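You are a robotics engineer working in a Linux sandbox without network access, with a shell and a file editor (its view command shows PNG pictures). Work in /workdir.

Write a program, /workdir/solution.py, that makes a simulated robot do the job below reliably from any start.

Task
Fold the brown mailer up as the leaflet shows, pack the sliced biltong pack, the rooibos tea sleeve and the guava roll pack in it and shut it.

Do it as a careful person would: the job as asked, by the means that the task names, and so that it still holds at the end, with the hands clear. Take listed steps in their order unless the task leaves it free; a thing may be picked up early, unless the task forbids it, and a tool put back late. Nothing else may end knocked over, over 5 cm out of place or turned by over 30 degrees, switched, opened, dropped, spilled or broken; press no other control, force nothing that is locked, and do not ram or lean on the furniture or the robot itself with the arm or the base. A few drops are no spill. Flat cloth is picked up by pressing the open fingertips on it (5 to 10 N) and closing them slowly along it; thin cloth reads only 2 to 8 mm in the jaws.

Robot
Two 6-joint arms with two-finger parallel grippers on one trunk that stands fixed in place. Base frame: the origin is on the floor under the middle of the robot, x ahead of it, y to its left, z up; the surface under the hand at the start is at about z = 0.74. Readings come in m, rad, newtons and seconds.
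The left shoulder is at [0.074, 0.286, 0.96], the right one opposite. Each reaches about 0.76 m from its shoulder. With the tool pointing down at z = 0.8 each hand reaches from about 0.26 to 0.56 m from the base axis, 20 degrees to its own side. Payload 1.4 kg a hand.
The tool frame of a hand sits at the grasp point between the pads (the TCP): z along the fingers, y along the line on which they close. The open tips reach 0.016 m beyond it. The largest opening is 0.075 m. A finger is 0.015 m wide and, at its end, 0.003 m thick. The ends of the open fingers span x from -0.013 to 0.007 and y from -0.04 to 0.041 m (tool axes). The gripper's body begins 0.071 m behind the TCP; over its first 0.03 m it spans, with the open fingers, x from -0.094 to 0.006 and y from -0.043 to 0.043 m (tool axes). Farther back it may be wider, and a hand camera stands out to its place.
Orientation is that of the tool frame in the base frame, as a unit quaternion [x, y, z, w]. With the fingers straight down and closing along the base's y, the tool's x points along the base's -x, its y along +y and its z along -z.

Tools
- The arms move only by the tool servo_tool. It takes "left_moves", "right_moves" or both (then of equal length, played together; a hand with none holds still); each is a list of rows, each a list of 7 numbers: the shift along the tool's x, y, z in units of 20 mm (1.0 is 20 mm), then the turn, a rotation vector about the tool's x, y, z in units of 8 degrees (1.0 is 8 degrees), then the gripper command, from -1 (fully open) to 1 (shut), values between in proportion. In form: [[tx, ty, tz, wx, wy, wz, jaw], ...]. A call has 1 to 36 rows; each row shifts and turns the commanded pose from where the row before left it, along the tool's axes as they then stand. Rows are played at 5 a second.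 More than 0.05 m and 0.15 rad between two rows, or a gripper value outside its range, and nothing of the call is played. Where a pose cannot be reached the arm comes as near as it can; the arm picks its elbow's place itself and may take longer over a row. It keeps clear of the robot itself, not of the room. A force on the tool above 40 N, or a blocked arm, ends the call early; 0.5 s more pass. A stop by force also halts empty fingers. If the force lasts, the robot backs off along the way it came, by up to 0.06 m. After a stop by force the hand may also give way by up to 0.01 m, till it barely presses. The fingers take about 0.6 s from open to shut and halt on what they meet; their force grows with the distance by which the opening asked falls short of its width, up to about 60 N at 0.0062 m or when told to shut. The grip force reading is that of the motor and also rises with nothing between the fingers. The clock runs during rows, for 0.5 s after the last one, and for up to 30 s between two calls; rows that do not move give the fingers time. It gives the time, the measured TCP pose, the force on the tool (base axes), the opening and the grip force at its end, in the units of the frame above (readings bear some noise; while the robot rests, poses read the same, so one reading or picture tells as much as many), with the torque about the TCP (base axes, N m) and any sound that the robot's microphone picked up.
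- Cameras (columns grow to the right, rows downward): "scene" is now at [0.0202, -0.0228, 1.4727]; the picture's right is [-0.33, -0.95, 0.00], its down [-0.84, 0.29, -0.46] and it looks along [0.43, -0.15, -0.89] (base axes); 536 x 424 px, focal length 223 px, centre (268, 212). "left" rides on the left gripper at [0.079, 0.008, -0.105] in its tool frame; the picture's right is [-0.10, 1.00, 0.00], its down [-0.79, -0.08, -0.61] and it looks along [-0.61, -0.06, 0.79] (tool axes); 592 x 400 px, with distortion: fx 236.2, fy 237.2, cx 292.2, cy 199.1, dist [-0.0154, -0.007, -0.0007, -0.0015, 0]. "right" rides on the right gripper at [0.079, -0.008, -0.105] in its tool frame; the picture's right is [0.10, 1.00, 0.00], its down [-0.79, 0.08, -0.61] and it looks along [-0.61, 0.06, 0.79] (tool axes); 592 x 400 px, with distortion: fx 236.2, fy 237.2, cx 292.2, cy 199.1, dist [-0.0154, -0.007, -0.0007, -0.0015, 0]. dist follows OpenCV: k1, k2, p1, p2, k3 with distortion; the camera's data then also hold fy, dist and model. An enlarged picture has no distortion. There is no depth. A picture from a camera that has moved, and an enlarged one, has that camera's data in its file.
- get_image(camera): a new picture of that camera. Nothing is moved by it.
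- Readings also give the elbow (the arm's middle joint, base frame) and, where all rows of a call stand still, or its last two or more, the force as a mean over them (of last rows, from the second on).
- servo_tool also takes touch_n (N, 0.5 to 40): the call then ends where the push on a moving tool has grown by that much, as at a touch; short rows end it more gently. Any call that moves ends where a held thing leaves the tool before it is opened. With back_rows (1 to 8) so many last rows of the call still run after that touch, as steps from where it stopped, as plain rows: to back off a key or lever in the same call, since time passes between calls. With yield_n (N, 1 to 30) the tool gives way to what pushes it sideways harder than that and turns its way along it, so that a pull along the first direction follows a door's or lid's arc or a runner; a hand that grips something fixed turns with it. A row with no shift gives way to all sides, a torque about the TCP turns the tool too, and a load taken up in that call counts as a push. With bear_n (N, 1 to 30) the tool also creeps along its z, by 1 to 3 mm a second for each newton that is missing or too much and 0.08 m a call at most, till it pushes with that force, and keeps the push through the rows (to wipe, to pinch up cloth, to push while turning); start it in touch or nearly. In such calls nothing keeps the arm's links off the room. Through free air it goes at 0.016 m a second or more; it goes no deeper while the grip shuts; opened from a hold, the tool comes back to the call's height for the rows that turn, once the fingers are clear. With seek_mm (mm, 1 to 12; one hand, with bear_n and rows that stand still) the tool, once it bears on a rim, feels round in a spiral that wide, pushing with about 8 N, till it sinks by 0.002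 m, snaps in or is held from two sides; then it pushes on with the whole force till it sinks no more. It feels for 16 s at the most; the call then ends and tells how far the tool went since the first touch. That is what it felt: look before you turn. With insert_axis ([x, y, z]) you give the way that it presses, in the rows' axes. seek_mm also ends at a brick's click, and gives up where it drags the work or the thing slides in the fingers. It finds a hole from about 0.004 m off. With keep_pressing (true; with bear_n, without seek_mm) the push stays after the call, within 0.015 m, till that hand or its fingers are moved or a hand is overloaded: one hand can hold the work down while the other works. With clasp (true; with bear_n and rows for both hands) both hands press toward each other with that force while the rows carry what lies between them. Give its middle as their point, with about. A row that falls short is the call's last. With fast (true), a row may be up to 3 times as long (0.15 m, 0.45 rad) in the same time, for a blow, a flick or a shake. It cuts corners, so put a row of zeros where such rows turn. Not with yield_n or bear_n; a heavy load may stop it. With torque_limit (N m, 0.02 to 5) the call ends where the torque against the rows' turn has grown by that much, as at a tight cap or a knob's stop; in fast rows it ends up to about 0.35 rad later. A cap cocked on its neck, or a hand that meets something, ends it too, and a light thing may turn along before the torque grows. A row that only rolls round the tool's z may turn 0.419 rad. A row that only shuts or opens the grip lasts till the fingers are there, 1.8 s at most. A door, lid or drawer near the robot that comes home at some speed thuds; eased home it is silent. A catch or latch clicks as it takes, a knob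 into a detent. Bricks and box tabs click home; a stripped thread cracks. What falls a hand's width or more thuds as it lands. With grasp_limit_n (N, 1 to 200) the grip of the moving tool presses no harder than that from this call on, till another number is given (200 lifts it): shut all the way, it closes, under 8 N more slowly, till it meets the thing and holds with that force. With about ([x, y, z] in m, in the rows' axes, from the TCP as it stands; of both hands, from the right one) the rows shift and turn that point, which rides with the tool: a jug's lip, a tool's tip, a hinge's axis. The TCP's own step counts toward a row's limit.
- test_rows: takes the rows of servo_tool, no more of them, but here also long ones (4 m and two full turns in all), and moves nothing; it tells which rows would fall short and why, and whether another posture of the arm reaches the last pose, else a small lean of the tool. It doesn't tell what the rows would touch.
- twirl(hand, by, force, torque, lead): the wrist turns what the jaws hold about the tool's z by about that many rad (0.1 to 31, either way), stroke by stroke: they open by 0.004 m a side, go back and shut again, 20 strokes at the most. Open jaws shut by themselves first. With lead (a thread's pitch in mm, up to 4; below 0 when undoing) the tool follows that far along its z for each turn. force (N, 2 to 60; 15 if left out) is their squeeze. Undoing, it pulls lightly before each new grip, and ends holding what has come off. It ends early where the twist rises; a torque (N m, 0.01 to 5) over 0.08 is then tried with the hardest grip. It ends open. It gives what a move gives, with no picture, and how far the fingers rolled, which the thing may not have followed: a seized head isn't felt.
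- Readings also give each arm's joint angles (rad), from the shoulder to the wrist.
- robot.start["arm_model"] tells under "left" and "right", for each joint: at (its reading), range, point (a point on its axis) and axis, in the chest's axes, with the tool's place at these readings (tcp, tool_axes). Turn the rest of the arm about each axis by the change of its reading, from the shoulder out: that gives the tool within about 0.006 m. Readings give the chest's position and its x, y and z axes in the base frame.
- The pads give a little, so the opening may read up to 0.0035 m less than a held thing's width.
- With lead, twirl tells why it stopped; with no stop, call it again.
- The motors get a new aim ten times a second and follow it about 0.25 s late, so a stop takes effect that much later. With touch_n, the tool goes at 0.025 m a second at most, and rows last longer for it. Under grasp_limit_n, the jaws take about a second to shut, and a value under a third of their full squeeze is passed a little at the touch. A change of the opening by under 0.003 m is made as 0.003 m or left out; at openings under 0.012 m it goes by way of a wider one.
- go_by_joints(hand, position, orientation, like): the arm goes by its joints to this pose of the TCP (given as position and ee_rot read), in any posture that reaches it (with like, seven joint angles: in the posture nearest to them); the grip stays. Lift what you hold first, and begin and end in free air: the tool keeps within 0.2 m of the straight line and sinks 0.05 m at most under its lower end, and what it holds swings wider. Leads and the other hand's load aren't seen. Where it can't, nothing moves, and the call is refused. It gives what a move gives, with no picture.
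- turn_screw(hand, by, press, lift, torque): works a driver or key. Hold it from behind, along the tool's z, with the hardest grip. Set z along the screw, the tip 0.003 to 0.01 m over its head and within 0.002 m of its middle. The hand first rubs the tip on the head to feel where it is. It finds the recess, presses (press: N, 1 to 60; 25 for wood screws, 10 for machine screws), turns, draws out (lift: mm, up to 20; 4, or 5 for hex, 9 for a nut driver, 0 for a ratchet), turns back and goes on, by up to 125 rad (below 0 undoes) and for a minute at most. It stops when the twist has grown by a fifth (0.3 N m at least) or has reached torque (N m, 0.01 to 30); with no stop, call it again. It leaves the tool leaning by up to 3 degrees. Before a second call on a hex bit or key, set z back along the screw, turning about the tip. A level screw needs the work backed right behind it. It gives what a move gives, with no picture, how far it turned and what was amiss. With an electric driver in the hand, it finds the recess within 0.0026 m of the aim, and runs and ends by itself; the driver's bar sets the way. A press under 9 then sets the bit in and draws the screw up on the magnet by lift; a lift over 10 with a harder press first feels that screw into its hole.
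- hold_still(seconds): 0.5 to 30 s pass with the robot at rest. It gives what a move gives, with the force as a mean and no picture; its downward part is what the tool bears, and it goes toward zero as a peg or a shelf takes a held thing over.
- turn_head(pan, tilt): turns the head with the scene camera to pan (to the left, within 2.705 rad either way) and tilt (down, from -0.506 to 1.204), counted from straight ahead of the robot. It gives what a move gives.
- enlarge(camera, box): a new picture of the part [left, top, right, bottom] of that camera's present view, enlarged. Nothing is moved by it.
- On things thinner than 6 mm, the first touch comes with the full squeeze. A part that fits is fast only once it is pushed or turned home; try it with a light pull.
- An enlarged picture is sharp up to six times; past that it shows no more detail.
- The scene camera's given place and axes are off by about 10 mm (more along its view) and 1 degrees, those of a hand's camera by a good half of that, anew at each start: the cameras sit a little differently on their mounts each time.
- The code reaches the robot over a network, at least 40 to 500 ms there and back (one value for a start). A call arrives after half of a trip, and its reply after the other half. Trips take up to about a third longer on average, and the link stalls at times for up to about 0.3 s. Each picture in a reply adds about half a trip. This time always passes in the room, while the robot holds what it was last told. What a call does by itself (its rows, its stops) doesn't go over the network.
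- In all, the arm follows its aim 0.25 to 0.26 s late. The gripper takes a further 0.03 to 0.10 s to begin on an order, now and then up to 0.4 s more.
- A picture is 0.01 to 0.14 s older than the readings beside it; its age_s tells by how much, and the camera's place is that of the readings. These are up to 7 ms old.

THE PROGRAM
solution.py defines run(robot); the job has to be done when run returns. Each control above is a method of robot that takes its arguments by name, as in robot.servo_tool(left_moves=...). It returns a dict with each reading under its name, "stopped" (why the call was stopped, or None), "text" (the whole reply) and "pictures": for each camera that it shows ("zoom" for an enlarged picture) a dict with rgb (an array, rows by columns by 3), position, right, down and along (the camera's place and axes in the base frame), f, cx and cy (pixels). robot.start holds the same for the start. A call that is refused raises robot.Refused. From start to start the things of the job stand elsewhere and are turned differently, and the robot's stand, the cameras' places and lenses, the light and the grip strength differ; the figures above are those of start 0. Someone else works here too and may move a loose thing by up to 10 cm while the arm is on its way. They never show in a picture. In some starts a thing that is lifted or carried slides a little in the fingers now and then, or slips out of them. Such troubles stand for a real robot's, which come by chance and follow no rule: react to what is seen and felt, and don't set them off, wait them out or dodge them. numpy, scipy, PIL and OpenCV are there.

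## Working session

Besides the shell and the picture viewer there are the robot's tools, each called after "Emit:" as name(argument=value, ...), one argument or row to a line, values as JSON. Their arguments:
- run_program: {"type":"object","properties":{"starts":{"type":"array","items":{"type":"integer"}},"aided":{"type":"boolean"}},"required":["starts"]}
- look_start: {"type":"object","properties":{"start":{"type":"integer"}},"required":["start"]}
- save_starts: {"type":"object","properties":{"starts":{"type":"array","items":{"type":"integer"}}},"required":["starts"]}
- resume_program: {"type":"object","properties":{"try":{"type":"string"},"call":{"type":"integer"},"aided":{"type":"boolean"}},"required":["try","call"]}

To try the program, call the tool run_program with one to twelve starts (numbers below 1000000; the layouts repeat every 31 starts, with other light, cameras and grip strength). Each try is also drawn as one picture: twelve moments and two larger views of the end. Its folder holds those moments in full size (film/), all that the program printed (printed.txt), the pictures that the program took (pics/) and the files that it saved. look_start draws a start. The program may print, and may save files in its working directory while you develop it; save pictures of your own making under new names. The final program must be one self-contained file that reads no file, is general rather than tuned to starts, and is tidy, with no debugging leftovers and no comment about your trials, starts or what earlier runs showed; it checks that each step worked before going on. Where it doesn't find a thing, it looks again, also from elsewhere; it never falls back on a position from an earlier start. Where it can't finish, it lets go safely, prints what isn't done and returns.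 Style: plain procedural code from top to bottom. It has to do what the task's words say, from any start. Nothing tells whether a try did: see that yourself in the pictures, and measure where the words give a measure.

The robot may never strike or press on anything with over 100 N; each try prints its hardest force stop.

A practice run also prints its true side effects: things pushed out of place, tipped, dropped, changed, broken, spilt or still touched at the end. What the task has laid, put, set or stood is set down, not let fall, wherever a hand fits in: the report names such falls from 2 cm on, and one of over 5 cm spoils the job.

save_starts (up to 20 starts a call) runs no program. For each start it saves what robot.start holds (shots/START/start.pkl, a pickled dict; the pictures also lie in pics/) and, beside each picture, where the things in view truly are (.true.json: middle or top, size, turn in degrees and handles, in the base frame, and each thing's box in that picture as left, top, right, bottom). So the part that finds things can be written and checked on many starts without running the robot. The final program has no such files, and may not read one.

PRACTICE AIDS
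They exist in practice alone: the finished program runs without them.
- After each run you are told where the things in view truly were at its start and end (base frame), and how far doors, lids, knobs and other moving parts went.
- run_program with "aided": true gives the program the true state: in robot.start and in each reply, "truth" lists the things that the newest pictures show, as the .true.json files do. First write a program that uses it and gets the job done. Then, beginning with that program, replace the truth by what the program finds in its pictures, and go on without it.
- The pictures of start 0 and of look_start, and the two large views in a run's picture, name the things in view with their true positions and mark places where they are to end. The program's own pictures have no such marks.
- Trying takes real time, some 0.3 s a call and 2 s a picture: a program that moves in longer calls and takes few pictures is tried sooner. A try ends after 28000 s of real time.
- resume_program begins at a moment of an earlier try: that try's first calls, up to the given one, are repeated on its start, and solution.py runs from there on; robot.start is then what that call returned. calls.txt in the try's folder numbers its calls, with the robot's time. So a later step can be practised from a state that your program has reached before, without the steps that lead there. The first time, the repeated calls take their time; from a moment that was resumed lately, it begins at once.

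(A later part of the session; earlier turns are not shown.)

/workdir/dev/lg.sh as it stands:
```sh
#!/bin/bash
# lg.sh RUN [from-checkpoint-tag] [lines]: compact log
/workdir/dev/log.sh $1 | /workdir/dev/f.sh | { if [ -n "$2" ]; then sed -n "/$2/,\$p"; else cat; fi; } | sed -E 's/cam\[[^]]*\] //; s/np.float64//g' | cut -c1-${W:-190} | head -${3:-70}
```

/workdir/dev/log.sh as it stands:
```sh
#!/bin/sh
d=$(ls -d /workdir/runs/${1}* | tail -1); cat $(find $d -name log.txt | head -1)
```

Emit:
run_program(
  starts=[20,0,14,8],
  aided=true,
)

```text
start 20: the program ran to its end; ended at 633 s after 278 calls; force stops 0; side effects: home parcel lid is still touched; home parcel flap is still touched; picture: runs/069_start20/film.png
truly, at the start (base frame, m): brown mailer middle [0.338, -0.005, 0.741], turned -90.0 degrees; sliced biltong pack middle [0.489, 0.254, 0.748], turned 97.0 degrees; brown mailer inside top [0.342, -0.005, 0.743], turned -90.0 degrees; rooibos tea sleeve middle [0.555, -0.252, 0.749], turned 84.0 degrees; guava roll pack middle [0.264, -0.362, 0.748], turned -164.0 degrees; brown mailer right inner wall middle [0.338, -0.224, 0.741], turned to 0.0 degrees (shut 90.0, open 0.0); brown mailer right wall top middle [0.338, -0.185, 0.741], turned to 0.0 degrees (shut 90.0, open 0.0); brown mailer right outer wall middle [0.338, -0.145, 0.741], turned to -0.0 degrees (shut 90.0, open 0.0); brown mailer right front ear middle [0.241, -0.132, 0.741], turned to -0.0 degrees (shut 90.0, open 0.0); brown mailer right back ear middle [0.435, -0.132, 0.741], turned to 0.0 degrees (shut 90.0, open 0.0); brown mailer left front ear middle [0.241, 0.123, 0.741], turned to -0.0 degrees (shut 90.0, open 0.0); brown mailer left outer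 wall middle [0.338, 0.135, 0.741], turned to 0.0 degrees (shut 90.0, open 0.0); brown mailer front wall middle [0.24, -0.005, 0.741], turned to 0.0 degrees (shut 90.0, open 0.0); brown mailer left wall top middle [0.338, 0.175, 0.741], turned to 0.0 degrees (shut 90.0, open 0.0); brown mailer left inner wall middle [0.338, 0.214, 0.741], turned to 0.0 degrees (shut 90.0, open 0.0); brown mailer right lid wing middle [0.533, -0.124, 0.741], turned to 0.0 degrees (shut 90.0, open 0.0)
truly, at the end (base frame, m): brown mailer middle [0.348, -0.053, 0.763], turned -96.0 degrees; sliced biltong pack middle [0.381, -0.052, 0.772], turned -96.0 degrees; brown mailer inside top [0.352, -0.053, 0.764], turned -96.0 degrees; rooibos tea sleeve middle [0.384, -0.038, 0.787], turned -96.0 degrees; guava roll pack middle [0.39, -0.03, 0.803], turned -96.0 degrees; brown mailer lid middle [0.405, -0.032, 0.892], turned to 11.1 degrees (shut 90.0, open 0.0); brown mailer tuck flap middle [0.366, -0.018, 0.937], turned to 103.0 degrees (shut 90.0, open 0.0); brown mailer left lid wing middle [0.388, 0.055, 0.87], turned to 99.6 degrees (shut 90.0, open 0.0); brown mailer left wall top middle [0.361, 0.059, 0.814], turned to 88.0 degrees (shut 90.0, open 0.0); brown mailer back wall middle [0.412, -0.053, 0.799], turned to 88.3 degrees (shut 90.0, open 0.0); brown mailer right lid wing middle [0.369, -0.115, 0.906], turned to 99.8 degrees (shut 90.0, open 0.0); brown mailer left inner wall middle [0.36, 0.048, 0.779], turned to 91.4 degrees (shut 90.0, open 0.0); brown mailer left back ear middle [0.395, 0.048, 0.777], turned to 89.5 degrees (shut 90.0, open 0.0); brown mailer left outer wall middle [0.36, 0.055, 0.777], turned to 89.6 degrees (shut 90.0, open 0.0); brown mailer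 left front ear middle [0.326, 0.055, 0.777], turned to 89.6 degrees (shut 90.0, open 0.0); brown mailer front wall middle [0.288, -0.039, 0.798], turned to 89.8 degrees (shut 90.0, open 0.0)
truly, parts that move: brown mailer right inner wall turns from 90 (shut) to 0 (open) degrees: 0 at the start, 0 to 111.3 on the way, 86.4 at the end; brown mailer right wall top turns from 90 (shut) to 0 (open) degrees: 0 at the start, 0 to 94.6 on the way, 93 at the end; brown mailer right outer wall turns from 90 (shut) to 0 (open) degrees: -0 at the start, -0 to 90 on the way, 89.6 at the end; brown mailer right front ear turns from 90 (shut) to 0 (open) degrees: -0 at the start, -76.2 to 167.1 on the way, 89.6 at the end; brown mailer right back ear turns from 90 (shut) to 0 (open) degrees: 0 at the start, 0 to 172 on the way, 89.6 at the end; brown mailer left front ear turns from 90 (shut) to 0 (open) degrees: -0 at the start, -76.2 to 168.7 on the way, 89.6 at the end; brown mailer left outer wall turns from 90 (shut) to 0 (open) degrees: 0 at the start, 0 to 90 on the way, 89.6 at the end; brown mailer front wall turns from 90 (shut) to 0 (open) degrees: 0 at the start, 0 to 160.6 on the way, 89.8 at the end

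start 0: the program ran to its end; ended at 584 s after 273 calls; force stops 0; side effects: home parcel lid is still touched; picture: runs/069_start0/film.png
truly, at the start (base frame, m): brown mailer middle [0.308, -0.052, 0.741], turned -102.0 degrees; sliced biltong pack middle [0.455, 0.271, 0.748], turned 92.0 degrees; brown mailer inside top [0.312, -0.053, 0.743], turned -102.0 degrees; rooibos tea sleeve middle [0.233, -0.474, 0.749], turned -103.0 degrees; guava roll pack middle [0.523, -0.303, 0.748], turned 61.0 degrees; brown mailer left front ear middle [0.24, 0.093, 0.741], turned to -0.0 degrees (shut 90.0, open 0.0); brown mailer left outer wall middle [0.338, 0.085, 0.741], turned to 0.0 degrees (shut 90.0, open 0.0); brown mailer left wall top middle [0.346, 0.124, 0.741], turned to 0.0 degrees (shut 90.0, open 0.0); brown mailer front wall middle [0.212, -0.032, 0.741], turned to 0.0 degrees (shut 90.0, open 0.0); brown mailer left inner wall middle [0.354, 0.162, 0.741], turned to 0.0 degrees (shut 90.0, open 0.0); brown mailer left back ear middle [0.429, 0.052, 0.741], turned to 0.0 degrees (shut 90.0, open 0.0); brown mailer right inner wall middle [0.261, -0.266, 0.741], turned to 0.0 degrees (shut 90.0, open 0.0); brown mailer right wall top middle [0.27, -0.228, 0.741], turned to 0.0 degrees (shut 90.0, open 0.0); brown mailer back wall middle [0.404, -0.073, 0.741], turned to -0.0 degrees (shut 90.0, open 0.0); brown mailer right outer wall middle [0.278, -0.189, 0.741], turned to -0.0 degrees (shut 90.0, open 0.0); brown mailer right back ear middle [0.375, -0.197, 0.741], turned to 0.0 degrees (shut 90.0, open 0.0)
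truly, at the end (base frame, m): brown mailer middle [0.419, -0.007, 0.741], turned -87.0 degrees; sliced biltong pack middle [0.423, -0.004, 0.751], turned -88.0 degrees; rooibos tea sleeve middle [0.42, -0.008, 0.769], turned 94.0 degrees; guava roll pack middle [0.418, -0.006, 0.786], turned 94.0 degrees; brown mailer tuck flap middle [0.343, -0.011, 0.856], turned to 53.6 degrees (shut 90.0, open 0.0); brown mailer lid middle [0.426, -0.007, 0.842], turned to 61.3 degrees (shut 90.0, open 0.0); brown mailer left wall top middle [0.413, 0.093, 0.815], turned to 84.6 degrees (shut 90.0, open 0.0); brown mailer left lid wing middle [0.409, 0.08, 0.818], turned to 99.0 degrees (shut 90.0, open 0.0); brown mailer left inner wall middle [0.414, 0.089, 0.779], turned to 94.8 degrees (shut 90.0, open 0.0); brown mailer left outer wall middle [0.413, 0.096, 0.778], turned to 89.7 degrees (shut 90.0, open 0.0); brown mailer front wall middle [0.358, -0.01, 0.778], turned to 91.0 degrees (shut 90.0, open 0.0); brown mailer back wall middle [0.479, -0.004, 0.778], turned to 91.0 degrees (shut 90.0, open 0.0); brown mailer right lid wing middle [0.418, -0.095, 0.818], turned to 99.2 degrees (shut 90.0, open 0.0); brown mailer left front ear middle [0.38, 0.091, 0.776], turned to 89.6 degrees (shut 90.0, open 0.0); brown mailer right wall top middle [0.424, -0.107, 0.815], turned to 85.7 degrees (shut 90.0, open 0.0); brown mailer right front ear middle [0.391, -0.109, 0.776], turned to 89.6 degrees (shut 90.0, open 0.0)
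truly, parts that move: brown mailer left front ear turns from 90 (shut) to 0 (open) degrees: -0 at the start, -77.5 to 169 on the way, 89.6 at the end; brown mailer left outer wall turns from 90 (shut) to 0 (open) degrees: 0 at the start, 0 to 90 on the way, 89.7 at the end; brown mailer left wall top turns from 90 (shut) to 0 (open) degrees: 0 at the start, 0 to 90.3 on the way, 84.6 at the end; brown mailer front wall turns from 90 (shut) to 0 (open) degrees: 0 at the start, 0 to 161 on the way, 91 at the end; brown mailer left inner wall turns from 90 (shut) to 0 (open) degrees: 0 at the start, -0.1 to 107.7 on the way, 94.8 at the end; brown mailer left back ear turns from 90 (shut) to 0 (open) degrees: 0 at the start, 0 to 172 on the way, 89.6 at the end; brown mailer right inner wall turns from 90 (shut) to 0 (open) degrees: 0 at the start, 0 to 110.5 on the way, 92.7 at the end; brown mailer right wall top turns from 90 (shut) to 0 (open) degrees: 0 at the start, 0 to 88 on the way, 85.7 at the end

start 14: the program ran to its end; ended at 502 s after 206 calls; force stops 8, the hardest at 46 N; side effects: none; picture: runs/069_start14/film.png
truly, at the start (base frame, m): brown mailer middle [0.44, 0.078, 0.741], turned -64.0 degrees; sliced biltong pack middle [0.314, 0.469, 0.748], turned -47.0 degrees; brown mailer inside top [0.443, 0.08, 0.743], turned -64.0 degrees; rooibos tea sleeve middle [0.301, -0.386, 0.749], turned -14.0 degrees; guava roll pack middle [0.317, -0.187, 0.748], turned -126.0 degrees; brown mailer left outer wall middle [0.378, 0.204, 0.741], turned to 0.0 degrees (shut 90.0, open 0.0); brown mailer left wall top middle [0.361, 0.24, 0.741], turned to 0.0 degrees (shut 90.0, open 0.0); brown mailer left front ear middle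 [0.297, 0.151, 0.741], turned to -0.0 degrees (shut 90.0, open 0.0); brown mailer left inner wall middle [0.344, 0.275, 0.741], turned to 0.0 degrees (shut 90.0, open 0.0); brown mailer left back ear middle [0.471, 0.235, 0.741], turned to 0.0 degrees (shut 90.0, open 0.0); brown mailer front wall middle [0.352, 0.036, 0.741], turned to 0.0 degrees (shut 90.0, open 0.0); brown mailer back wall middle [0.528, 0.121, 0.741], turned to -0.0 degrees (shut 90.0, open 0.0); brown mailer right front ear middle [0.409, -0.079, 0.741], turned to -0.0 degrees (shut 90.0, open 0.0); brown mailer left lid wing middle [0.562, 0.271, 0.741], turned to 0.0 degrees (shut 90.0, open 0.0); brown mailer lid middle [0.614, 0.163, 0.741], turned to -0.0 degrees (shut 90.0, open 0.0); brown mailer right outer wall middle [0.501, -0.048, 0.741], turned to 0.0 degrees (shut 90.0, open 0.0)
truly, at the end (base frame, m): brown mailer middle [0.378, -0.017, 0.741], turned -88.0 degrees; sliced biltong pack middle [0.314, 0.469, 0.748], turned -47.0 degrees; brown mailer inside top [0.382, -0.017, 0.743], turned -88.0 degrees; rooibos tea sleeve middle [0.351, -0.384, 0.749], turned -19.0 degrees; guava roll pack middle [0.518, -0.398, 0.748], turned -127.0 degrees; brown mailer left wall top middle [0.374, 0.131, 0.802], turned to 43.1 degrees (shut 90.0, open 0.0); brown mailer right lid wing middle [0.449, -0.135, 0.874], turned to -1.1 degrees (shut 90.0, open 0.0); brown mailer right wall top middle [0.381, -0.118, 0.815], turned to 79.4 degrees (shut 90.0, open 0.0); brown mailer left inner wall middle [0.374, 0.104, 0.83], turned to 43.1 degrees (shut 90.0, open 0.0); brown mailer right outer wall middle [0.381, -0.121, 0.778], turned to 89.7 degrees (shut 90.0, open 0.0); brown mailer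 right front ear middle [0.347, -0.119, 0.777], turned to 89.6 degrees (shut 90.0, open 0.0); brown mailer left lid wing middle [0.442, 0.104, 0.874], turned to -1.3 degrees (shut 90.0, open 0.0); brown mailer right inner wall middle [0.381, -0.114, 0.78], turned to 99.9 degrees (shut 90.0, open 0.0); brown mailer left outer wall middle [0.374, 0.109, 0.77], turned to 51.3 degrees (shut 90.0, open 0.0); brown mailer right back ear middle [0.416, -0.116, 0.777], turned to 89.6 degrees (shut 90.0, open 0.0); brown mailer left front ear middle [0.341, 0.083, 0.777], turned to 87.1 degrees (shut 90.0, open 0.0)
truly, parts that move: brown mailer left outer wall turns from 90 (shut) to 0 (open) degrees: 0 at the start, 0 to 90.4 on the way, 51.3 at the end; brown mailer left wall top turns from 90 (shut) to 0 (open) degrees: 0 at the start, 0 to 79.9 on the way, 43.1 at the end; brown mailer left front ear turns from 90 (shut) to 0 (open) degrees: -0 at the start, -77.3 to 168.2 on the way, 87.1 at the end; brown mailer left inner wall turns from 90 (shut) to 0 (open) degrees: 0 at the start, 0 to 79.9 on the way, 43.1 at the end; brown mailer left back ear turns from 90 (shut) to 0 (open) degrees: 0 at the start, 0 to 172 on the way, 87.2 at the end; brown mailer front wall turns from 90 (shut) to 0 (open) degrees: 0 at the start, 0 to 161 on the way, 89.8 at the end; brown mailer back wall turns from 90 (shut) to 0 (open) degrees: -0 at the start, -0 to 90.4 on the way, 87.7 at the end; brown mailer right front ear turns from 90 (shut) to 0 (open) degrees: -0 at the start, -77.3 to 166.1 on the way, 89.6 at the end

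start 8: the program ran to its end; ended at 541 s after 298 calls; force stops 1, the hardest at 44 N; side effects: none; picture: runs/069_start8/film.png
truly, at the start (base frame, m): brown mailer middle [0.335, -0.072, 0.741], turned -85.0 degrees; sliced biltong pack middle [0.66, 0.237, 0.748], turned -78.0 degrees; brown mailer inside top [0.339, -0.072, 0.743], turned -85.0 degrees; rooibos tea sleeve middle [0.5, -0.406, 0.749], turned -114.0 degrees; guava roll pack middle [0.523, -0.275, 0.748], turned 170.0 degrees; brown mailer left front ear middle [0.228, 0.047, 0.741], turned to -0.0 degrees (shut 90.0, open 0.0); brown mailer left outer wall middle [0.323, 0.067, 0.741], turned to 0.0 degrees (shut 90.0, open 0.0); brown mailer left wall top middle [0.32, 0.107, 0.741], turned to 0.0 degrees (shut 90.0, open 0.0); brown mailer front wall middle [0.238, -0.081, 0.741], turned to 0.0 degrees (shut 90.0, open 0.0); brown mailer left inner wall middle [0.316, 0.146, 0.741], turned to 0.0 degrees (shut 90.0, open 0.0); brown mailer left back ear middle [0.421, 0.063, 0.741], turned to 0.0 degrees (shut 90.0, open 0.0); brown mailer back wall middle [0.433, -0.064, 0.741], turned to -0.0 degrees (shut 90.0, open 0.0); brown mailer right wall top middle [0.35, -0.252, 0.741], turned to 0.0 degrees (shut 90.0, open 0.0); brown mailer right outer wall middle [0.347, -0.212, 0.741], turned to -0.0 degrees (shut 90.0, open 0.0); brown mailer right inner wall middle [0.354, -0.291, 0.741], turned to 0.0 degrees (shut 90.0, open 0.0); brown mailer right front ear middle [0.249, -0.208, 0.741], turned to -0.0 degrees (shut 90.0, open 0.0)
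truly, at the end (base frame, m): brown mailer middle [0.419, -0.004, 0.741], turned -88.0 degrees; sliced biltong pack middle [0.425, -0.009, 0.751], turned 91.0 degrees; brown mailer inside top [0.423, -0.003, 0.743], turned -88.0 degrees; rooibos tea sleeve middle [0.473, -0.448, 0.767], turned -85.0 degrees; guava roll pack middle [0.359, -0.369, 0.748], turned 171.0 degrees; brown mailer left lid wing middle [0.478, 0.118, 0.875], turned to -1.3 degrees (shut 90.0, open 0.0); brown mailer right lid wing middle [0.486, -0.121, 0.875], turned to 0.0 degrees (shut 90.0, open 0.0); brown mailer left wall top middle [0.415, 0.097, 0.814], turned to 92.0 degrees (shut 90.0, open 0.0); brown mailer right wall top middle [0.422, -0.104, 0.815], turned to 89.8 degrees (shut 90.0, open 0.0); brown mailer left outer wall middle [0.415, 0.1, 0.778], turned to 89.6 degrees (shut 90.0, open 0.0); brown mailer right outer wall middle [0.422, -0.107, 0.778], turned to 89.6 degrees (shut 90.0, open 0.0); brown mailer left inner wall middle [0.415, 0.093, 0.778], turned to 87.5 degrees (shut 90.0, open 0.0); brown mailer right inner wall middle [0.422, -0.1, 0.779], turned to 89.6 degrees (shut 90.0, open 0.0); brown mailer left back ear middle [0.449, 0.098, 0.777], turned to 89.5 degrees (shut 90.0, open 0.0); brown mailer right back ear middle [0.456, -0.102, 0.777], turned to 89.5 degrees (shut 90.0, open 0.0); brown mailer tuck flap middle [0.483, -0.001, 0.967], turned to 0.0 degrees (shut 90.0, open 0.0)
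truly, parts that move: brown mailer left front ear turns from 90 (shut) to 0 (open) degrees: -0 at the start, -76.9 to 166.1 on the way, 89.5 at the end; brown mailer left outer wall turns from 90 (shut) to 0 (open) degrees: 0 at the start, 0 to 90.3 on the way, 89.6 at the end; brown mailer left wall top turns from 90 (shut) to 0 (open) degrees: 0 at the start, 0 to 97.7 on the way, 92 at the end; brown mailer front wall turns from 90 (shut) to 0 (open) degrees: 0 at the start, 0 to 160.9 on the way, 89 at the end; brown mailer left inner wall turns from 90 (shut) to 0 (open) degrees: 0 at the start, -0.1 to 111.4 on the way, 87.5 at the end; brown mailer left back ear turns from 90 (shut) to 0 (open) degrees: 0 at the start, 0 to 172 on the way, 89.5 at the end; brown mailer back wall turns from 90 (shut) to 0 (open) degrees: -0 at the start, -0 to 91 on the way, 89.5 at the end; brown mailer right wall top turns from 90 (shut) to 0 (open) degrees: 0 at the start, 0 to 91.1 on the way, 89.8 at the end
```

```bash
cd /workdir; cat > dev/f.sh <<'EOF'
#!/bin/sh
sed -E -e 's/front=(89|90|91) back=(89|90|91)//; s/Lo=(89|90) Lt=[0-9]+ Li=[0-9]+ Lfe=(89|90|91) Lbe=(89|90|91)//; s/Ro=(89|90) Rt=[0-9]+ Ri=[0-9]+ Rfe=(89|90|91) Rbe=(89|90|91)//; s/[LR][fb]e=(8[5-9]|9[0-3]) ?//g; s/ \(the readings are from.*//; s/; the commanded pose is now.*//; s/biltong>rooibos:[0-9]* //; s/floor>biltong:[0-9]* //; s/rooibos>guava:[0-9]*//; s/  +/ /g' | grep -v '^ *$'
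EOF
W=200 dev/lg.sh 069_start14 "checkpoint.*fold_front_ears" 60 | grep -v "obs.* ok"
```

```text
== checkpoint 142 fold_front_ears t=344
[146] pinched (348,-1,-90.0) front=90 back=14 Lt=11 Li=5 Rt=12 Ri=4 | r tip[98.4 95.9 26.7] e[-1.4 0.7 0. ] F[ 0.2 -0.5 2.2] w2.1
[147] turned (348,-1,-90.0) front=90 back=49 Lt=11 Li=5 Rt=12 Ri=4 | l tip[-47.2 -59.7 32.6] e[-0.6 0.9 -1.3] F[1. 1.8 7.1] w2.1 | r tip[99. 76.2 41. ] e[-0.7 1. 1.8] F[-0.6 0.5 7.5] w2.1
[148] left off (348,-1,-90.0) front=90 back=49 Lt=11 Li=5 Rt=12 Ri=4 
 ERR [ 4. 0.7 -0.4] 
 settle [-3.8 2.9 -6. 0.7 1.2 0. ]
 settle [-2.1 1. -2.8 0.4 0.5 0. ]
[156] pinched (348,-1,-90.2) front=90 back=49 Lt=11 Li=5 Rt=12 Ri=4 | l tip[-100.4 67.9 38.6] e[2.9 3.9 7.7] F[ 0.2 -0.3 4.5] w2.1
[158] turned (350,-1,-88.9) lid=-12 Lt=11 Li=5 Rt=12 Ri=4 | l tip[-99.4 43.5 31.4] e[ 0.1 -0.7 1.6] F[1.9 1.4 4.2] w2.1 | r tip[100.5 42.4 82.2] e[-0.1 2.7 -2.1] F[-1.2 2.4 -0.4] w36.0
[160] carried (391,-2,-89.6) lid=-12 Lt=11 Li=5 Rt=12 Ri=4 
 ERR [ 3.4 0.4 -0.4] 
== checkpoint 162 raise_back_wall t=377
[165] raised (389,-1,-90.6) lid=-12 Lt=11 Li=5 Ro=66 Rt=43 Ri=16 | r tip[129.8 8.1 113.4] e[-0.6 2.9 2.5] F[ 2.3 -2.4 1.1] w70.3
[166] rolled (389,-2,-90.5) lid=-12 Lt=11 Li=5 | l tip[-100.3 41.3 28. ] e[ 2.6 -3.6 -1.8] F[-0.4 -2. 14.4] w2.1 | r tip[88.9 11.5 14.2] e[-3.3 3.2 1.2] F[-1.9 0.8 1. ] w38.1
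[167] squeezed (390,-2,-90.2) lid=-12 Lt=11 Li=5 | r tip[98. 10.4 13.8] e[-1. 3.4 0.7] F[-3.1 3.1 0.5] w8.4
[168] eased (390,-2,-90.0) lid=-12 Lt=11 Li=5 | r tip[96.7 10. 14. ] e[-2.3 3.4 0.9] F[-0.6 0.1 -0.8] w14.7
[169] light (390,-2,-90.0) lid=-12 Lt=11 Li=5 | r tip[97.9 10.2 13.7] e[-1.1 3.6 0.6] F[-0.9 1.4 -0.4] w8.8
20.6
[170] slid (390,-2,-90.0) lid=-12 Lt=11 Li=5 | r tip[99.9 5.3 7.1] e[ 0.8 -1.1 1.2] F[ 2.1 -3.5 26. ] w8.8
[171] eased (390,-2,-90.0) lid=-12 Lt=11 Li=5 | r tip[99.4 10.5 11.6] e[ 0.3 3.9 -1.5] F[-0.5 0.4 -0.9] w14.0
 ![172] None ['heard: click, click']
[172] light (390,-2,-90.0) lid=-12 Lt=11 Li=5 | r tip[99. 10.7 11.9] e[-0.1 4.1 -1.2] F[-1.1 1.4 -0.1] w9.1
16.1
[173] slid (390,-2,-90.0) lid=-12 Lt=11 Li=5 | r tip[100.1 5. 5.6] e[ 1. -1.3 -0.3] F[ 1.9 -2.1 25.8] w9.1
[174] eased (390,-2,-90.2) lid=-12 Lt=11 Li=5 | r tip[98.6 9.9 12.4] e[-0.6 3. -0.7] F[-0.1 0.7 -0.7] w12.9
[175] light (391,-2,-90.2) lid=-12 Lt=11 Li=5 | r tip[98.2 9.4 12.7] e[-0.9 3.4 -0.4] F[ 0.1 0.5 -0.6] w8.8
23.3
[176] slid (391,-2,-90.0) lid=-12 Lt=11 Li=5 | r tip[101.3 3.6 7.3] e[ 2. -1.7 1.3] F[ 1.8 -2.6 27.6] w8.8
[178] left off (391,-2,-90.2) lid=-12 Lt=11 Li=5 Lfe=82 Lbe=80 | l tip[-105.3 10. 72.1] e[-2.5 -0.4 -1.7] F[ 1.5 2.5 -0.8] w36.0 | r tip[98.6 8.9 11.6] e[-0.6 2.9 3.6] F[ 1.1 -2.3 7.9] w8.8
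 ERR [5.1 0.4 0.1] lid:-4/-12 Lfe:87/82 Lbe:89/80
[183] raised (391,-2,-90.0) front=90 back=88 lid=-2 Lo=62 Lt=47 Li=18 | l tip[-131.9 5.7 112.7] e[-1.6 1.8 1.8] F[-2.3 -2.1 0.8] w69.6
 ![184] stopped in row 16 (left hand): the force on the tool passed its limit at 46 N
 ![185] stopped in row 10 (left hand): the force on the tool passed its limit at 42 N
[185] rolled (401,-8,-92.0) front=90 back=88 lid=-2 Lo=78 Lt=53 Li=64 Lbe=101 | l tip[-100.8 5.8 74.4] e[0. 0. 0.] F[-1. -0.9 3.8] w38.8 | r tip[97. 7.4 12.6] e[0. 0. 0.] F[ 1.6 0.8 -0.6] w8.8
[186] squeezed (414,-18,-98.0) front=90 back=88 lid=-2 Lo=90 Lt=73 Li=80 | l tip[-100.6 1.7 69.3] e[11.9 31.2 55. ] F[ -2.6 -12.3 31. ] w8.0
[187] eased (414,-18,-98.0) front=90 back=88 lid=-2 Lo=90 Lt=64 Li=54 | l tip[-97.9 2.4 69.5] e[14.4 31.9 55.1] F[ -3.2 -12. 30.9] w14.3
[188] light (414,-18,-98.0) front=90 back=88 lid=-2 Lo=90 Lt=78 Li=68 | l tip[-100.4 2.9 69.3] e[12.1 32.3 54.9] F[ -3.4 -13.6 30. ] w8.4
21.2
 ![189] stopped in row 4 (left hand): the force on the tool passed its limit at 40 N
 ![190] stopped in row 29 (left hand): the force on the tool passed its limit at 40 N
[190] slid (418,-19,-99.0) front=90 back=88 lid=-2 Lo=90 Lt=78 Li=68 | l tip[-100.4 4.5 78.1] e[0. 0. 0.] F[-1.3 -1.4 4.5] w8.0
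[191] eased (418,-20,-99.0) front=90 back=88 lid=-2 Lo=90 Lt=68 Li=55 | l tip[-98.8 2.1 69.6] e[14.3 37.5 55. ] F[ -3.1 -11.3 27.8] w12.3
[192] light (418,-20,-99.0) front=90 back=88 lid=-2 Lo=90 Lt=78 Li=66 | l tip[-100. 2.8 69.5] e[13.2 38.2 54.9] F[ -2.4 -11.9 27.9] w8.4
19.5
 ![193] stopped in row 4 (left hand): the force on the tool passed its limit at 42 N
 ![194] stopped in row 33 (left hand): the force on the tool passed its limit at 40 N
[194] slid (421,-22,-100.0) front=90 back=88 lid=-2 | l tip[-100.4 6.5 78.3] e[0. 0. 0.] F[ 0. -1.4 4.9] w8.0
[195] eased (421,-22,-100.0) front=90 back=88 lid=-2 | l tip[-97.9 4.1 69.9] e[16. 44.5 55. ] F[-1.5 -9.8 27.1] w12.3
[196] light (422,-23,-100.0) front=90 back=88 lid=-2 | l tip[-100.2 3.2 69.5] e[14.5 44.7 54.6] F[-1.7 -8.7 27.2] w8.0
19.9
 ![197] stopped in row 6 (left hand): the force on the tool passed its limit at 41 N
 ![198] stopped in row 36 (left hand): the force on the tool passed its limit at 42 N
[198] slid (424,-24,-101.0) front=90 back=88 lid=-2 | l tip[-100.6 6.4 78.3] e[0. 0. 0.] F[-0.6 -2.5 6.5] w8.0
[201] tops (379,-16,-89.0) front=90 back=88 lid=-2 Lo=64 Lt=74 Li=39 | l tip[-115. 0.6 72.1] e[-3.2 -6.2 -3.7] F[-0.5 -0.7 22.1] w0.0 | r tip[ 87.4 -21.8 46. ] e[ 4.2 -23.6 -29.5] F[-2.2 -0.8 4.7] w0.
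```

```bash
cd /workdir; W=170 dev/lg.sh 069_start8 "checkpoint.*fold_sides" 70 | grep -v "obs.* ok"; echo;  W=200 dev/lg.sh 069_start20 "checkpoint.* pack" 70; echo; W=200 dev/lg.sh 069_start0 "checkpoint.* pack" 70
```

```text
== checkpoint 201 fold_sides t=424
 look_down sliced 1.0 [493.7 445.4 106.2] [-6.8 2.2 1.2]
[205] gripped (424,-4,-88.6) | l tip[-436.9 84.7 0.9] e[ 1. 1.2 -1.1] F[ 0.6 -1.1 2.5] w56.0
 sli[-448.6 99.3 8. ] 15/0 roo[441.1 38.9 9. ] 3/0 gua[363.3 -74.1 8. ] 80/0
 ERR [-13.4 3.8 0.6] 
[209] over (423,-4,-88.6) | l tip[-13.6 -12.3 17.8] e[ 0.4 -5. -2.6] F[0.3 0.2 0.9] w56.0
 sli[ 5. -0.1 23. ] -0/9 roo[441.1 40.3 9. ] 3/0 gua[363.3 -72.8 8. ] 80/0
[210] down (420,-3,-88.1) | l tip[-13.7 -10.2 10.9] e[-0.7 -8.1 2.3] F[-3.1 -2.1 1.1] w56.0
 sli[ 5.1 1.8 16. ] -1/8 roo[442.6 39.2 9. ] 2/0 gua[363.7 -73.3 8. ] 79/0
[211] out (419,-4,-87.8) | l tip[-15.5 -20.9 97.7] e[-1.2 -3.2 -5.6] F[-3. -1.9 -1.5] w63.9
 sli[ 5.2 5.8 11. ] -1/0 roo[441.8 38.3 9. ] 2/0 gua[362.5 -73.8 8. ] 79/0
 look_down rooibos 0.73 [ 462. -437.6 95.3] [-30.2 -35.5 28.7]
 look_down rooibos 0.97 [ 463. -440.1 95.1] [ 1. -2.4 -0.2]
[219] gripped (419,-4,-88.0) | r tip[429.8 25.8 1.2] e[ 2.4 -2. -0.8] F[-1.6 -0.1 5.5] w17.5
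 sli[ 5.2 5.8 11. ] -1/0 roo[445.6 38.2 27. ] 3/90 gua[362.6 -72.9 8. ] 79/0
 look_down rooibos 0 None None
survey {'rooibos': ((0.69), array([ 475.6, -441.2, 96.3]))}
 look_down rooibos 0 None None
survey {'rooibos': ((0.69), array([ 474.4, -439.1, 96.3]))}
 look_down rooibos 0 None None
survey {'rooibos': ((0.65), array([ 476.2, -440.9, 96.2]))}
 look_down rooibos 0 None None
survey {'rooibos': ((0.74), array([ 473.8, -441.7, 95.9]))}
GIVE UP the rooibos tea sleeve could not be seen from above
[298] end (419,-4,-88.0) 
 sli[ 5.2 5.8 11. ] -1/0 roo[445.6 38.5 27. ] 3/90 gua[362.7 -72.7 8. ] 79/0

== checkpoint 237 pack t=535
 obs[238] s ok 1232/1703 box[ 0. 0. -0.] 
 ERR [-8.9 4. -0.7] 
[241] pinched (401,-2,-91.4) | r tip[ 32.3 57.3 233.3] e[-0.2 -1.6 -2.4] F[1.3 1.7 0.9] w2.1
[242] flap held (401,-2,-91.4) | l tip[-302.9 -18.5 118.5] e[ 0.7 -2.7 0.3] F[0.8 1.7 0.4] w72.9 | r tip[ 33.5 50.8 231.4] e[ 0.9 -0.2 -4.4] F[-0.3 2.8 9. ] w2.1
[245] swept (402,-2,-92.0) flap=2 Lw=172 | l tip[-54.2 46.6 148.2] e[-6. 0.3 1.3] F[-2.5 -7.6 0.4] w0.0 | r tip[ 33.1 53.6 231.5] e[ 0.9 3.1 -4.2] F[0.9 1.5 2.9] w2.1
[247] left wing (402,-2,-92.0) flap=2 Lw=100 
[248] square (402,-2,-92.0) Lw=100 | r tip[ 33. 49.9 231.6] e[ 1. -0.5 -4.2] F[ 2.6 -3.7 2.7] w2.1
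[251] pinched (402,-2,-92.0) Lw=100 | l tip[-40.5 49.3 233.7] e[-0.5 -0.6 -2.3] F[-1.1 0.6 2.6] w2.1
[252] flap held (402,-2,-92.0) Lw=100 | l tip[-41.2 49. 231. ] e[-1.1 -0.9 -4.8] F[-0.5 1.1 9.1] w2.1 | r tip[ 33. 49.4 231.5] e[ 1. -0.9 -4.3] F[ 2. -2.1 4.1] w2.1
[256] swept (402,-3,-91.3) tilt(1, 1) flap=2 Lw=100 Rw=172 | l tip[-41.6 53. 231.2] e[-1.1 2.5 -4.6] F[-0.7 0.1 7.2] w2.1 | r tip[ 45.6 47. 145.9] e[ 5.7 0.8 -0.8] F[ 2.6 -6.7 -0.5] w0.0
[258] right wing (403,-3,-91.0) Lw=100 Rw=100
[259] square (403,-3,-91.0) Lw=100 Rw=100 | l tip[-42.2 48.2 232.2] e[-2.1 -1.4 -3.6] F[-0.8 -4.3 3.2] w2.1
[261] weight (403,-3,-90.9) Lw=100 Rw=100 | l tip[-41.6 48.3 232.1] e[-1.5 -1.3 -3.8] F[-0.5 -1.9 3.7] w2.1 | r tip[ 97.2 -60.5 74.1] e[ 2.4 -6. -1.8] F[ 0.3 0.5 14.3] w0.0
[262] bent (404,-3,-92.0) lid=-15 flap=101 Lw=100 Rw=100 | l tip[-42.7 55.9 188.9] e[-1.6 -4.8 0.1] F[-2.2 -3.1 8.3] w2.1
[265] forward (403,-3,-91.0) lid=42 flap=30 Lw=100 Rw=100 | l tip[-43.9 -73. 171.1] e[-2.4 -2.8 -4. ] F[-0.5 -0.3 6.5] w2.1
[267] off (404,-4,-91.0) lid=19 flap=48 Lw=100 Rw=100 | l tip[-82.5 -62.5 208.2] e[-0.3 -2. 0.1] F[ 1.7 0.8 -1.4] w40.1
 obs[269] s ok 871/1155 box[ 2.6 -2. 0. ] lid=20 flap=49 Lw=94 Rw=94
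 obs[269] l BAD 188/586 box[-0.2 -0. -0. ] flap=49 Lw=94 Rw=95
 ERR [-9.3 4. -0.6] Lt:93/88 Lw:94/100 Rw:94/100
== checkpoint 269 s_lid t=608
[270] over (404,-4,-91.0) lid=15 flap=50 Lw=100 Rw=100 | l tip[-173. 77.9 79.8] e[ 0. 0.5 -0.1] F[ 0.5 -2.7 1.4] w0.0 | r tip[-41.7 -3.4 243.8] e[-2.7 1.4 2.2] F[ 4.2 -4.1 -2. ] w73.1
[271] half (404,-4,-91.4) lid=24 flap=51 Lw=100 Rw=100 | l tip[-174. 77.6 81.2] e[-0.4 1.5 1.2] F[ 0.1 -2.7 -0.3] w0.0 | r tip[-38.9 -21.1 164.3] e[ 0.1 9.7 14.2] F[ 2.1 -2.7 5.7] w73.7
[272] stop (404,-4,-91.4) lid=23 flap=51 Lw=100 Rw=100 | l tip[-43.5 58.2 40.5] e[-1.9 0.6 -4.5] F[-0. 4.1 -1. ] w0.0 | r tip[-39.1 -21. 164.4] e[-0.1 9.8 14.2] F[ 0.6 -2. 6.1] w73.7
[273] pushed (399,-2,-92.7) lid=5 flap=91 Lw=100 Rw=100 | l tip[-42.4 60. 41.2] e[-1.3 -1.7 -3.8] F[-0.9 2.8 0.9] w0.0 | r tip[-44.3 13.6 143.6] e[-7.1 27.6 28.7] F[ 1.7 -0.4 8.3] w65.1
[274] edge (398,-1,-93.4) lid=14 flap=92 Lw=100 Rw=100 | l tip[-42.6 59. 40.9] e[-1.7 -3.3 -4.1] F[-2.2 4.3 1. ] w0.0 | r tip[-44.5 7.2 137.3] e[-8.5 26.5 34.7] F[ 3.5 -2.4 13.4] w65.1
[275] in (396,1,-95.1) lid=11 flap=102 Lw=100 Rw=100 | l tip[-42.1 60.1 41.1] e[-1.2 -3.1 -3.9] F[-0.6 5. 0.2] w0.0 | r tip[-45.8 6.8 123.7] e[-12.7 33.9 37.1] F[ 6.8 -4.4 17.6] w63.8
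[276] opened (351,-47,-95.6) tilt(11, 20) lid=8 flap=103 Lw=100 Rw=100 | l tip[-95.1 115.6 46.1] e[-0.3 -2.3 1.2] F[ 0.6 -3.8 1.5] w0.0 | r tip[-65.8 16.6 139.7] e[-15.5 2.8 7.7] F[-3.7 2.2 -0.2] w63.
[277] shut (355,-34,-104.5) tilt(36, 52) front=90 back=85 lid=57 flap=103 Lw=100 Rw=100 | l tip[-98.3 99.1 46.1] e[ 0. -2.1 1.1] F[ 1.6 -3.2 0.8] w0.0 | r tip[-55.7 31.6 109.4] e[-18.5 29.9 33.3] F[ 5
[278] free (348,-53,-96.3) tilt(12, 22) front=90 back=88 lid=11 flap=103 Lw=100 Rw=100 | l tip[-147.9 132.1 81.9] e[ 2.6 -2.4 1.9] F[ 0.6 -5.1 0.6] w0.0 | r tip[-68.1 16.2 139.4] e[-12.1 6.1 3.9] F[-1
== checkpoint 278 tuck_flap t=633
[278] end (348,-53,-96.3) tilt(12, 22) front=90 back=88 lid=11 flap=103 Lw=100 Rw=100
 sli[-4.6 32.7 32. ] 0/12 roo[-18.9 34.1 47. ] 0/12 gua[-27.5 39.2 63. ] 0/12

== checkpoint 230 pack t=489
 obs[231] s ok 1096/1718 box[-0. 0. 0.] 
 ERR [-7.6 -6.1 0.2] Lt:93/86 Li:87/93 Rt:93/87 Ri:87/92
 settle [-0.6 1.1 -4. 0. 0.4 -0.1]
[235] pinched (400,4,-90.0) lid=-2 | r tip[ 42.5 60.9 235.1] e[1.5 0.2 2.2] F[ 0.6 -0.2 2.7] w2.0
[236] flap held (400,4,-90.0) | l tip[-296.1 -15.8 118.1] e[-2.4 -1.4 -0. ] F[ 0.9 2.1 -0.1] w72.9 | r tip[ 43.5 56. 233.8] e[ 1.6 1.5 -2. ] F[0.5 0.7 7.6] w2.0
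[239] swept (399,5,-90.4) tilt(1, 2) flap=4 Lw=172 | l tip[-45.1 52.9 148.7] e[-7.3 2.3 1.7] F[-1.4 -4. -0.5] w0.0 | r tip[ 44.1 61. 233.5] e[ 1.6 5.1 -2.4] F[0.3 1.3 4.4] w2.0
[241] left wing (399,5,-90.0) lid=-2 flap=4 Lw=99 
[242] square (399,5,-90.0) Lw=99 | r tip[ 44.4 56. 234. ] e[ 1.5 0.6 -1.8] F[ 1.9 -4.5 3.6] w2.0
[245] pinched (399,5,-90.0) Lw=99 | l tip[-31.4 55.2 234.7] e[-2.3 0. -1.2] F[-1.3 1.3 1.3] w2.0
[246] flap held (399,5,-90.0) Lw=99 | l tip[-32.4 55. 232.2] e[-3.2 -0.1 -3.6] F[0. 0.9 9.5] w2.0 | r tip[ 45.2 55.4 233.8] e[ 2.3 0.1 -2. ] F[ 1.3 -3.5 3.8] w2.0
[250] swept (399,4,-89.6) tilt(1, 2) flap=4 Lw=99 Rw=172 | l tip[-33. 59.9 231.8] e[-3.1 4.4 -4. ] F[-0.3 0.3 8.5] w2.0 | r tip[ 56.6 52.6 148. ] e[6.1 1.8 1.1] F[ 1.4 -5.6 -0.4] w0.0
[252] right wing (399,4,-90.0) flap=4 Lw=99 Rw=100
[253] square (399,4,-90.0) Lw=99 Rw=100 | l tip[-33.6 53.7 233. ] e[-3.4 -1.3 -2.9] F[-1.7 -2.1 5.4] w2.0
[255] weight (399,4,-89.8) Lw=99 Rw=100 | l tip[-33.6 54.2 233.3] e[-3.6 -1. -2.6] F[-0.5 -3. 4. ] w2.0 | r tip[112.3 -55.1 70.4] e[ 5.9 -6.2 -5.3] F[ 1.7 -1.2 12.1] w0.0
[256] bent (401,4,-91.0) lid=-15 flap=101 Lw=99 Rw=100 | l tip[-34.5 60.4 188.9] e[-3.3 -4.6 0.1] F[-2.5 -3.4 9.5] w2.0
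[259] forward (400,4,-90.0) lid=40 flap=32 Lw=99 Rw=100 | l tip[-33.2 -68.8 173.6] e[-3.5 -2.7 -2.4] F[ 0.9 -0.3 6.7] w2.0
[261] off (400,3,-90.0) lid=18 flap=49 Lw=99 Rw=100 | l tip[-71.9 -57.4 210.7] e[-1.3 -1.6 1.7] F[ 1.8 1.2 -1.5] w40.2
 obs[263] s ok 868/1061 box[ 0.8 -1.1 -0.1] lid=20 flap=48 Lw=95 Rw=94
 obs[263] l BAD 72/527 box[-0.1 0. 0. ] Lw=95 Rw=101
 ERR [-6.8 -6.2 0.1] Lt:93/86 Li:87/94 Lw:95/99 Rt:93/87 Ri:87/93 Rw:94/100
== checkpoint 263 s_lid t=558
[264] over (401,3,-90.0) lid=15 flap=51 Lw=99 Rw=100 | l tip[-164.9 72.7 79.2] e[-0.8 -4.1 -0.7] F[-0.2 -2.4 -0.7] w0.0 | r tip[-28.1 -1. 244.4] e[ 0.8 -0. 0.5] F[ 3.2 -3.8 -1.5] w72.5
[265] half (401,3,-90.1) lid=32 flap=83 Lw=99 Rw=100 | l tip[-165.3 72.7 79.2] e[-1.1 -3.8 -0.7] F[ 0.3 -3.4 -0.5] w0.0 | r tip[-28.8 -26.7 153.1] e[0. 2.3 2.2] F[-0.3 0.3 2.7] w72.9
[266] stop (401,3,-90.1) lid=31 flap=84 Lw=99 Rw=100 | l tip[-34.9 58.6 43.7] e[-2.9 -0.4 -1.3] F[ 0.3 4.9 -1.5] w0.0 | r tip[-28.6 -26.6 152.8] e[0.1 2.4 1.9] F[-0.4 -0.8 2.5] w72.9
 ![267] stopped in row 9 (right hand): the held thing left the tool
[268] pushed (400,3,-89.9) lid=38 flap=114 Lw=99 Rw=100 | l tip[-34. 55.8 43.3] e[-2.1 -4. -1.7] F[-1.1 -0.7 1.6] w0.0 | r tip[-28.2 -13.2 124.6] e[0.8 3.4 9.6] F[ 1.1 -3. 9.1] w61.6
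[269] edge (400,3,-89.9) lid=47 flap=114 Lw=99 Rw=100 | l tip[-34. 56. 43.3] e[-2.1 -4. -1.7] F[-2.3 -0.7 1.3] w0.0 | r tip[-28.6 -20.5 113.6] e[ 0.3 2. 11.2] F[ 0.3 -3.7 10.7] w62.0
[270] in (401,3,-89.8) lid=74 flap=109 Lw=99 Rw=99 | l tip[-33.7 55.1 43.4] e[-1.9 -3.8 -1.6] F[-1.8 -1. 0.9] w0.0 | r tip[-29.7 -32.5 90.7] e[-0.9 0.6 4.3] F[ 3.5 -6.3 11. ] w61.6
[271] opened (419,-7,-87.0) lid=63 flap=67 Lw=99 Rw=99 | l tip[-39.6 56.3 45. ] e[-0.5 -1.8 -0. ] F[-0.3 -3.8 1.1] w0.0 | r tip[-12.3 -49.1 133.7] e[-5.6 0.8 1.4] F[-2.2 1.1 0.9] w0.0
[272] shut (419,-7,-87.0) lid=87 flap=46 Lw=99 Rw=99 | l tip[-39.6 56.3 45. ] e[-0.5 -1.8 -0. ] F[-0.4 -2.1 0.6] w0.0 | r tip[ -8.2 -54.8 80.3] e[-1.4 1.1 4.4] F[ 0.2 -0.2 17.6] w0.0
[273] free (419,-7,-87.0) lid=61 flap=54 Lw=99 Rw=99 | l tip[-83.5 76. 79.2] e[ 1.2 -3.6 -0.8] F[-0.4 -4. -0.3] w0.0 | r tip[ -5.5 -52.4 134.4] e[ 1. 3.3 -1.4] F[ 1.1 -0.6 -0.4] w0.0
== checkpoint 273 tuck_flap t=584
[273] end (419,-7,-87.0) lid=61 flap=54 Lw=99 Rw=99
 sli[-2.8 4.2 11. ] -1/0 roo[ 1.1 0.9 29. ] 1/0 gua[-1.1 -0.9 46. ] 1/0
```

```bash
cd /workdir; ls; wc -l src/*.py dev/*.py; cat dev/b.sh; cat dev/full.py
```

```text
__pycache__
dev
pics
runs
shots
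solution.py
src
start0
   238 src/a_base.py
   144 src/b_motion.py
   265 src/c_vision.py
    79 src/cc_find.py
   153 src/d_setup.py
   142 src/dd_aside.py
   335 src/e_fold.py
    56 src/f_pack.py
   124 src/g_lid.py
     5 dev/L.py
    17 dev/cal1.py
    30 dev/cal2.py
    19 dev/cal3.py
    20 dev/col.py
    10 dev/coll.py
    52 dev/dry.py
    21 dev/e1.py
    20 dev/e10.py
    24 dev/e11.py
    18 dev/e12.py
    22 dev/e2.py
    19 dev/e3.py
    25 dev/e4.py
    37 dev/e5.py
    19 dev/e6.py
    31 dev/e7.py
    21 dev/e8.py
    19 dev/e9.py
   203 dev/e_fold_bars.py
   273 dev/e_fold_v2.py
    21 dev/env.py
     9 dev/env2.py
    45 dev/f1.py
    43 dev/f2.py
    21 dev/full.py
     6 dev/g1.py
     4 dev/g2.py
    27 dev/g3.py
    33 dev/g4.py
    31 dev/g5.py
    24 dev/h1.py
    14 dev/h2.py
     4 dev/h3.py
     6 dev/h4.py
    12 dev/h5.py
     7 dev/h6.py
    10 dev/h7.py
     5 dev/h8.py
    19 dev/h9.py
    99 dev/harness.py
    16 dev/kin0.py
     9 dev/lay.py
   105 dev/lib.py
    19 dev/mont.py
     9 dev/pk.py
    18 dev/pk2.py
    14 dev/pk3.py
    23 dev/pk4.py
    16 dev/pk5.py
    20 dev/rect.py
   183 dev/sim.py
     8 dev/t1.py
    16 dev/top.py
   144 dev/vis.py
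  3481 total
#!/bin/bash
# b.sh [-s STATEFILE] files... : build solution.py from src + harness + files
cd /workdir; S=""
if [ "$1" = "-s" ]; then S="$2"; shift 2; fi
cat $(LC_ALL=C ls src/[a-y]*_*.py) dev/harness.py > solution.py
if [ -n "$S" ]; then echo "STATE='$(base64 -w0 $S)'" >> solution.py; fi
cat "$@" >> solution.py
python -m py_compile solution.py
def s_start():
    wake_up(); locate_blank(); T('start'); ERR(); job['spots'] = {}
    calibrate(); ERR('cal')
def s_aside():
    survey(list(PACKS)); put_aside(list(PACKS), 325); PK()
def s_square():
    stand_back(); locate_blank(); lay_square(); look(); T('square')
def s_ears():
    for hand in HANDS: crease_back_ear(hand)
    for hand in HANDS[::-1]: start_side(hand)
def s_lid():
    look(); fold_wings(); bend_flap()
STAGES = [s_start, s_aside, s_square, s_ears, crease_front_wall, fold_front_ears, raise_back_wall, fold_sides, pack, s_lid, tuck_flap]
def run(robot):
    begin(robot)
    try:
        for i in range(job.get('stage', 0), len(STAGES)):
            STAGES[i](); job['stage'] = i + 1; checkpoint(STAGES[i].__name__)
            if STAGES[i].__name__ == globals().get('UNTIL'): break
    except GiveUp as e: print('GIVE UP', e)
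    T('end'); PK()
```

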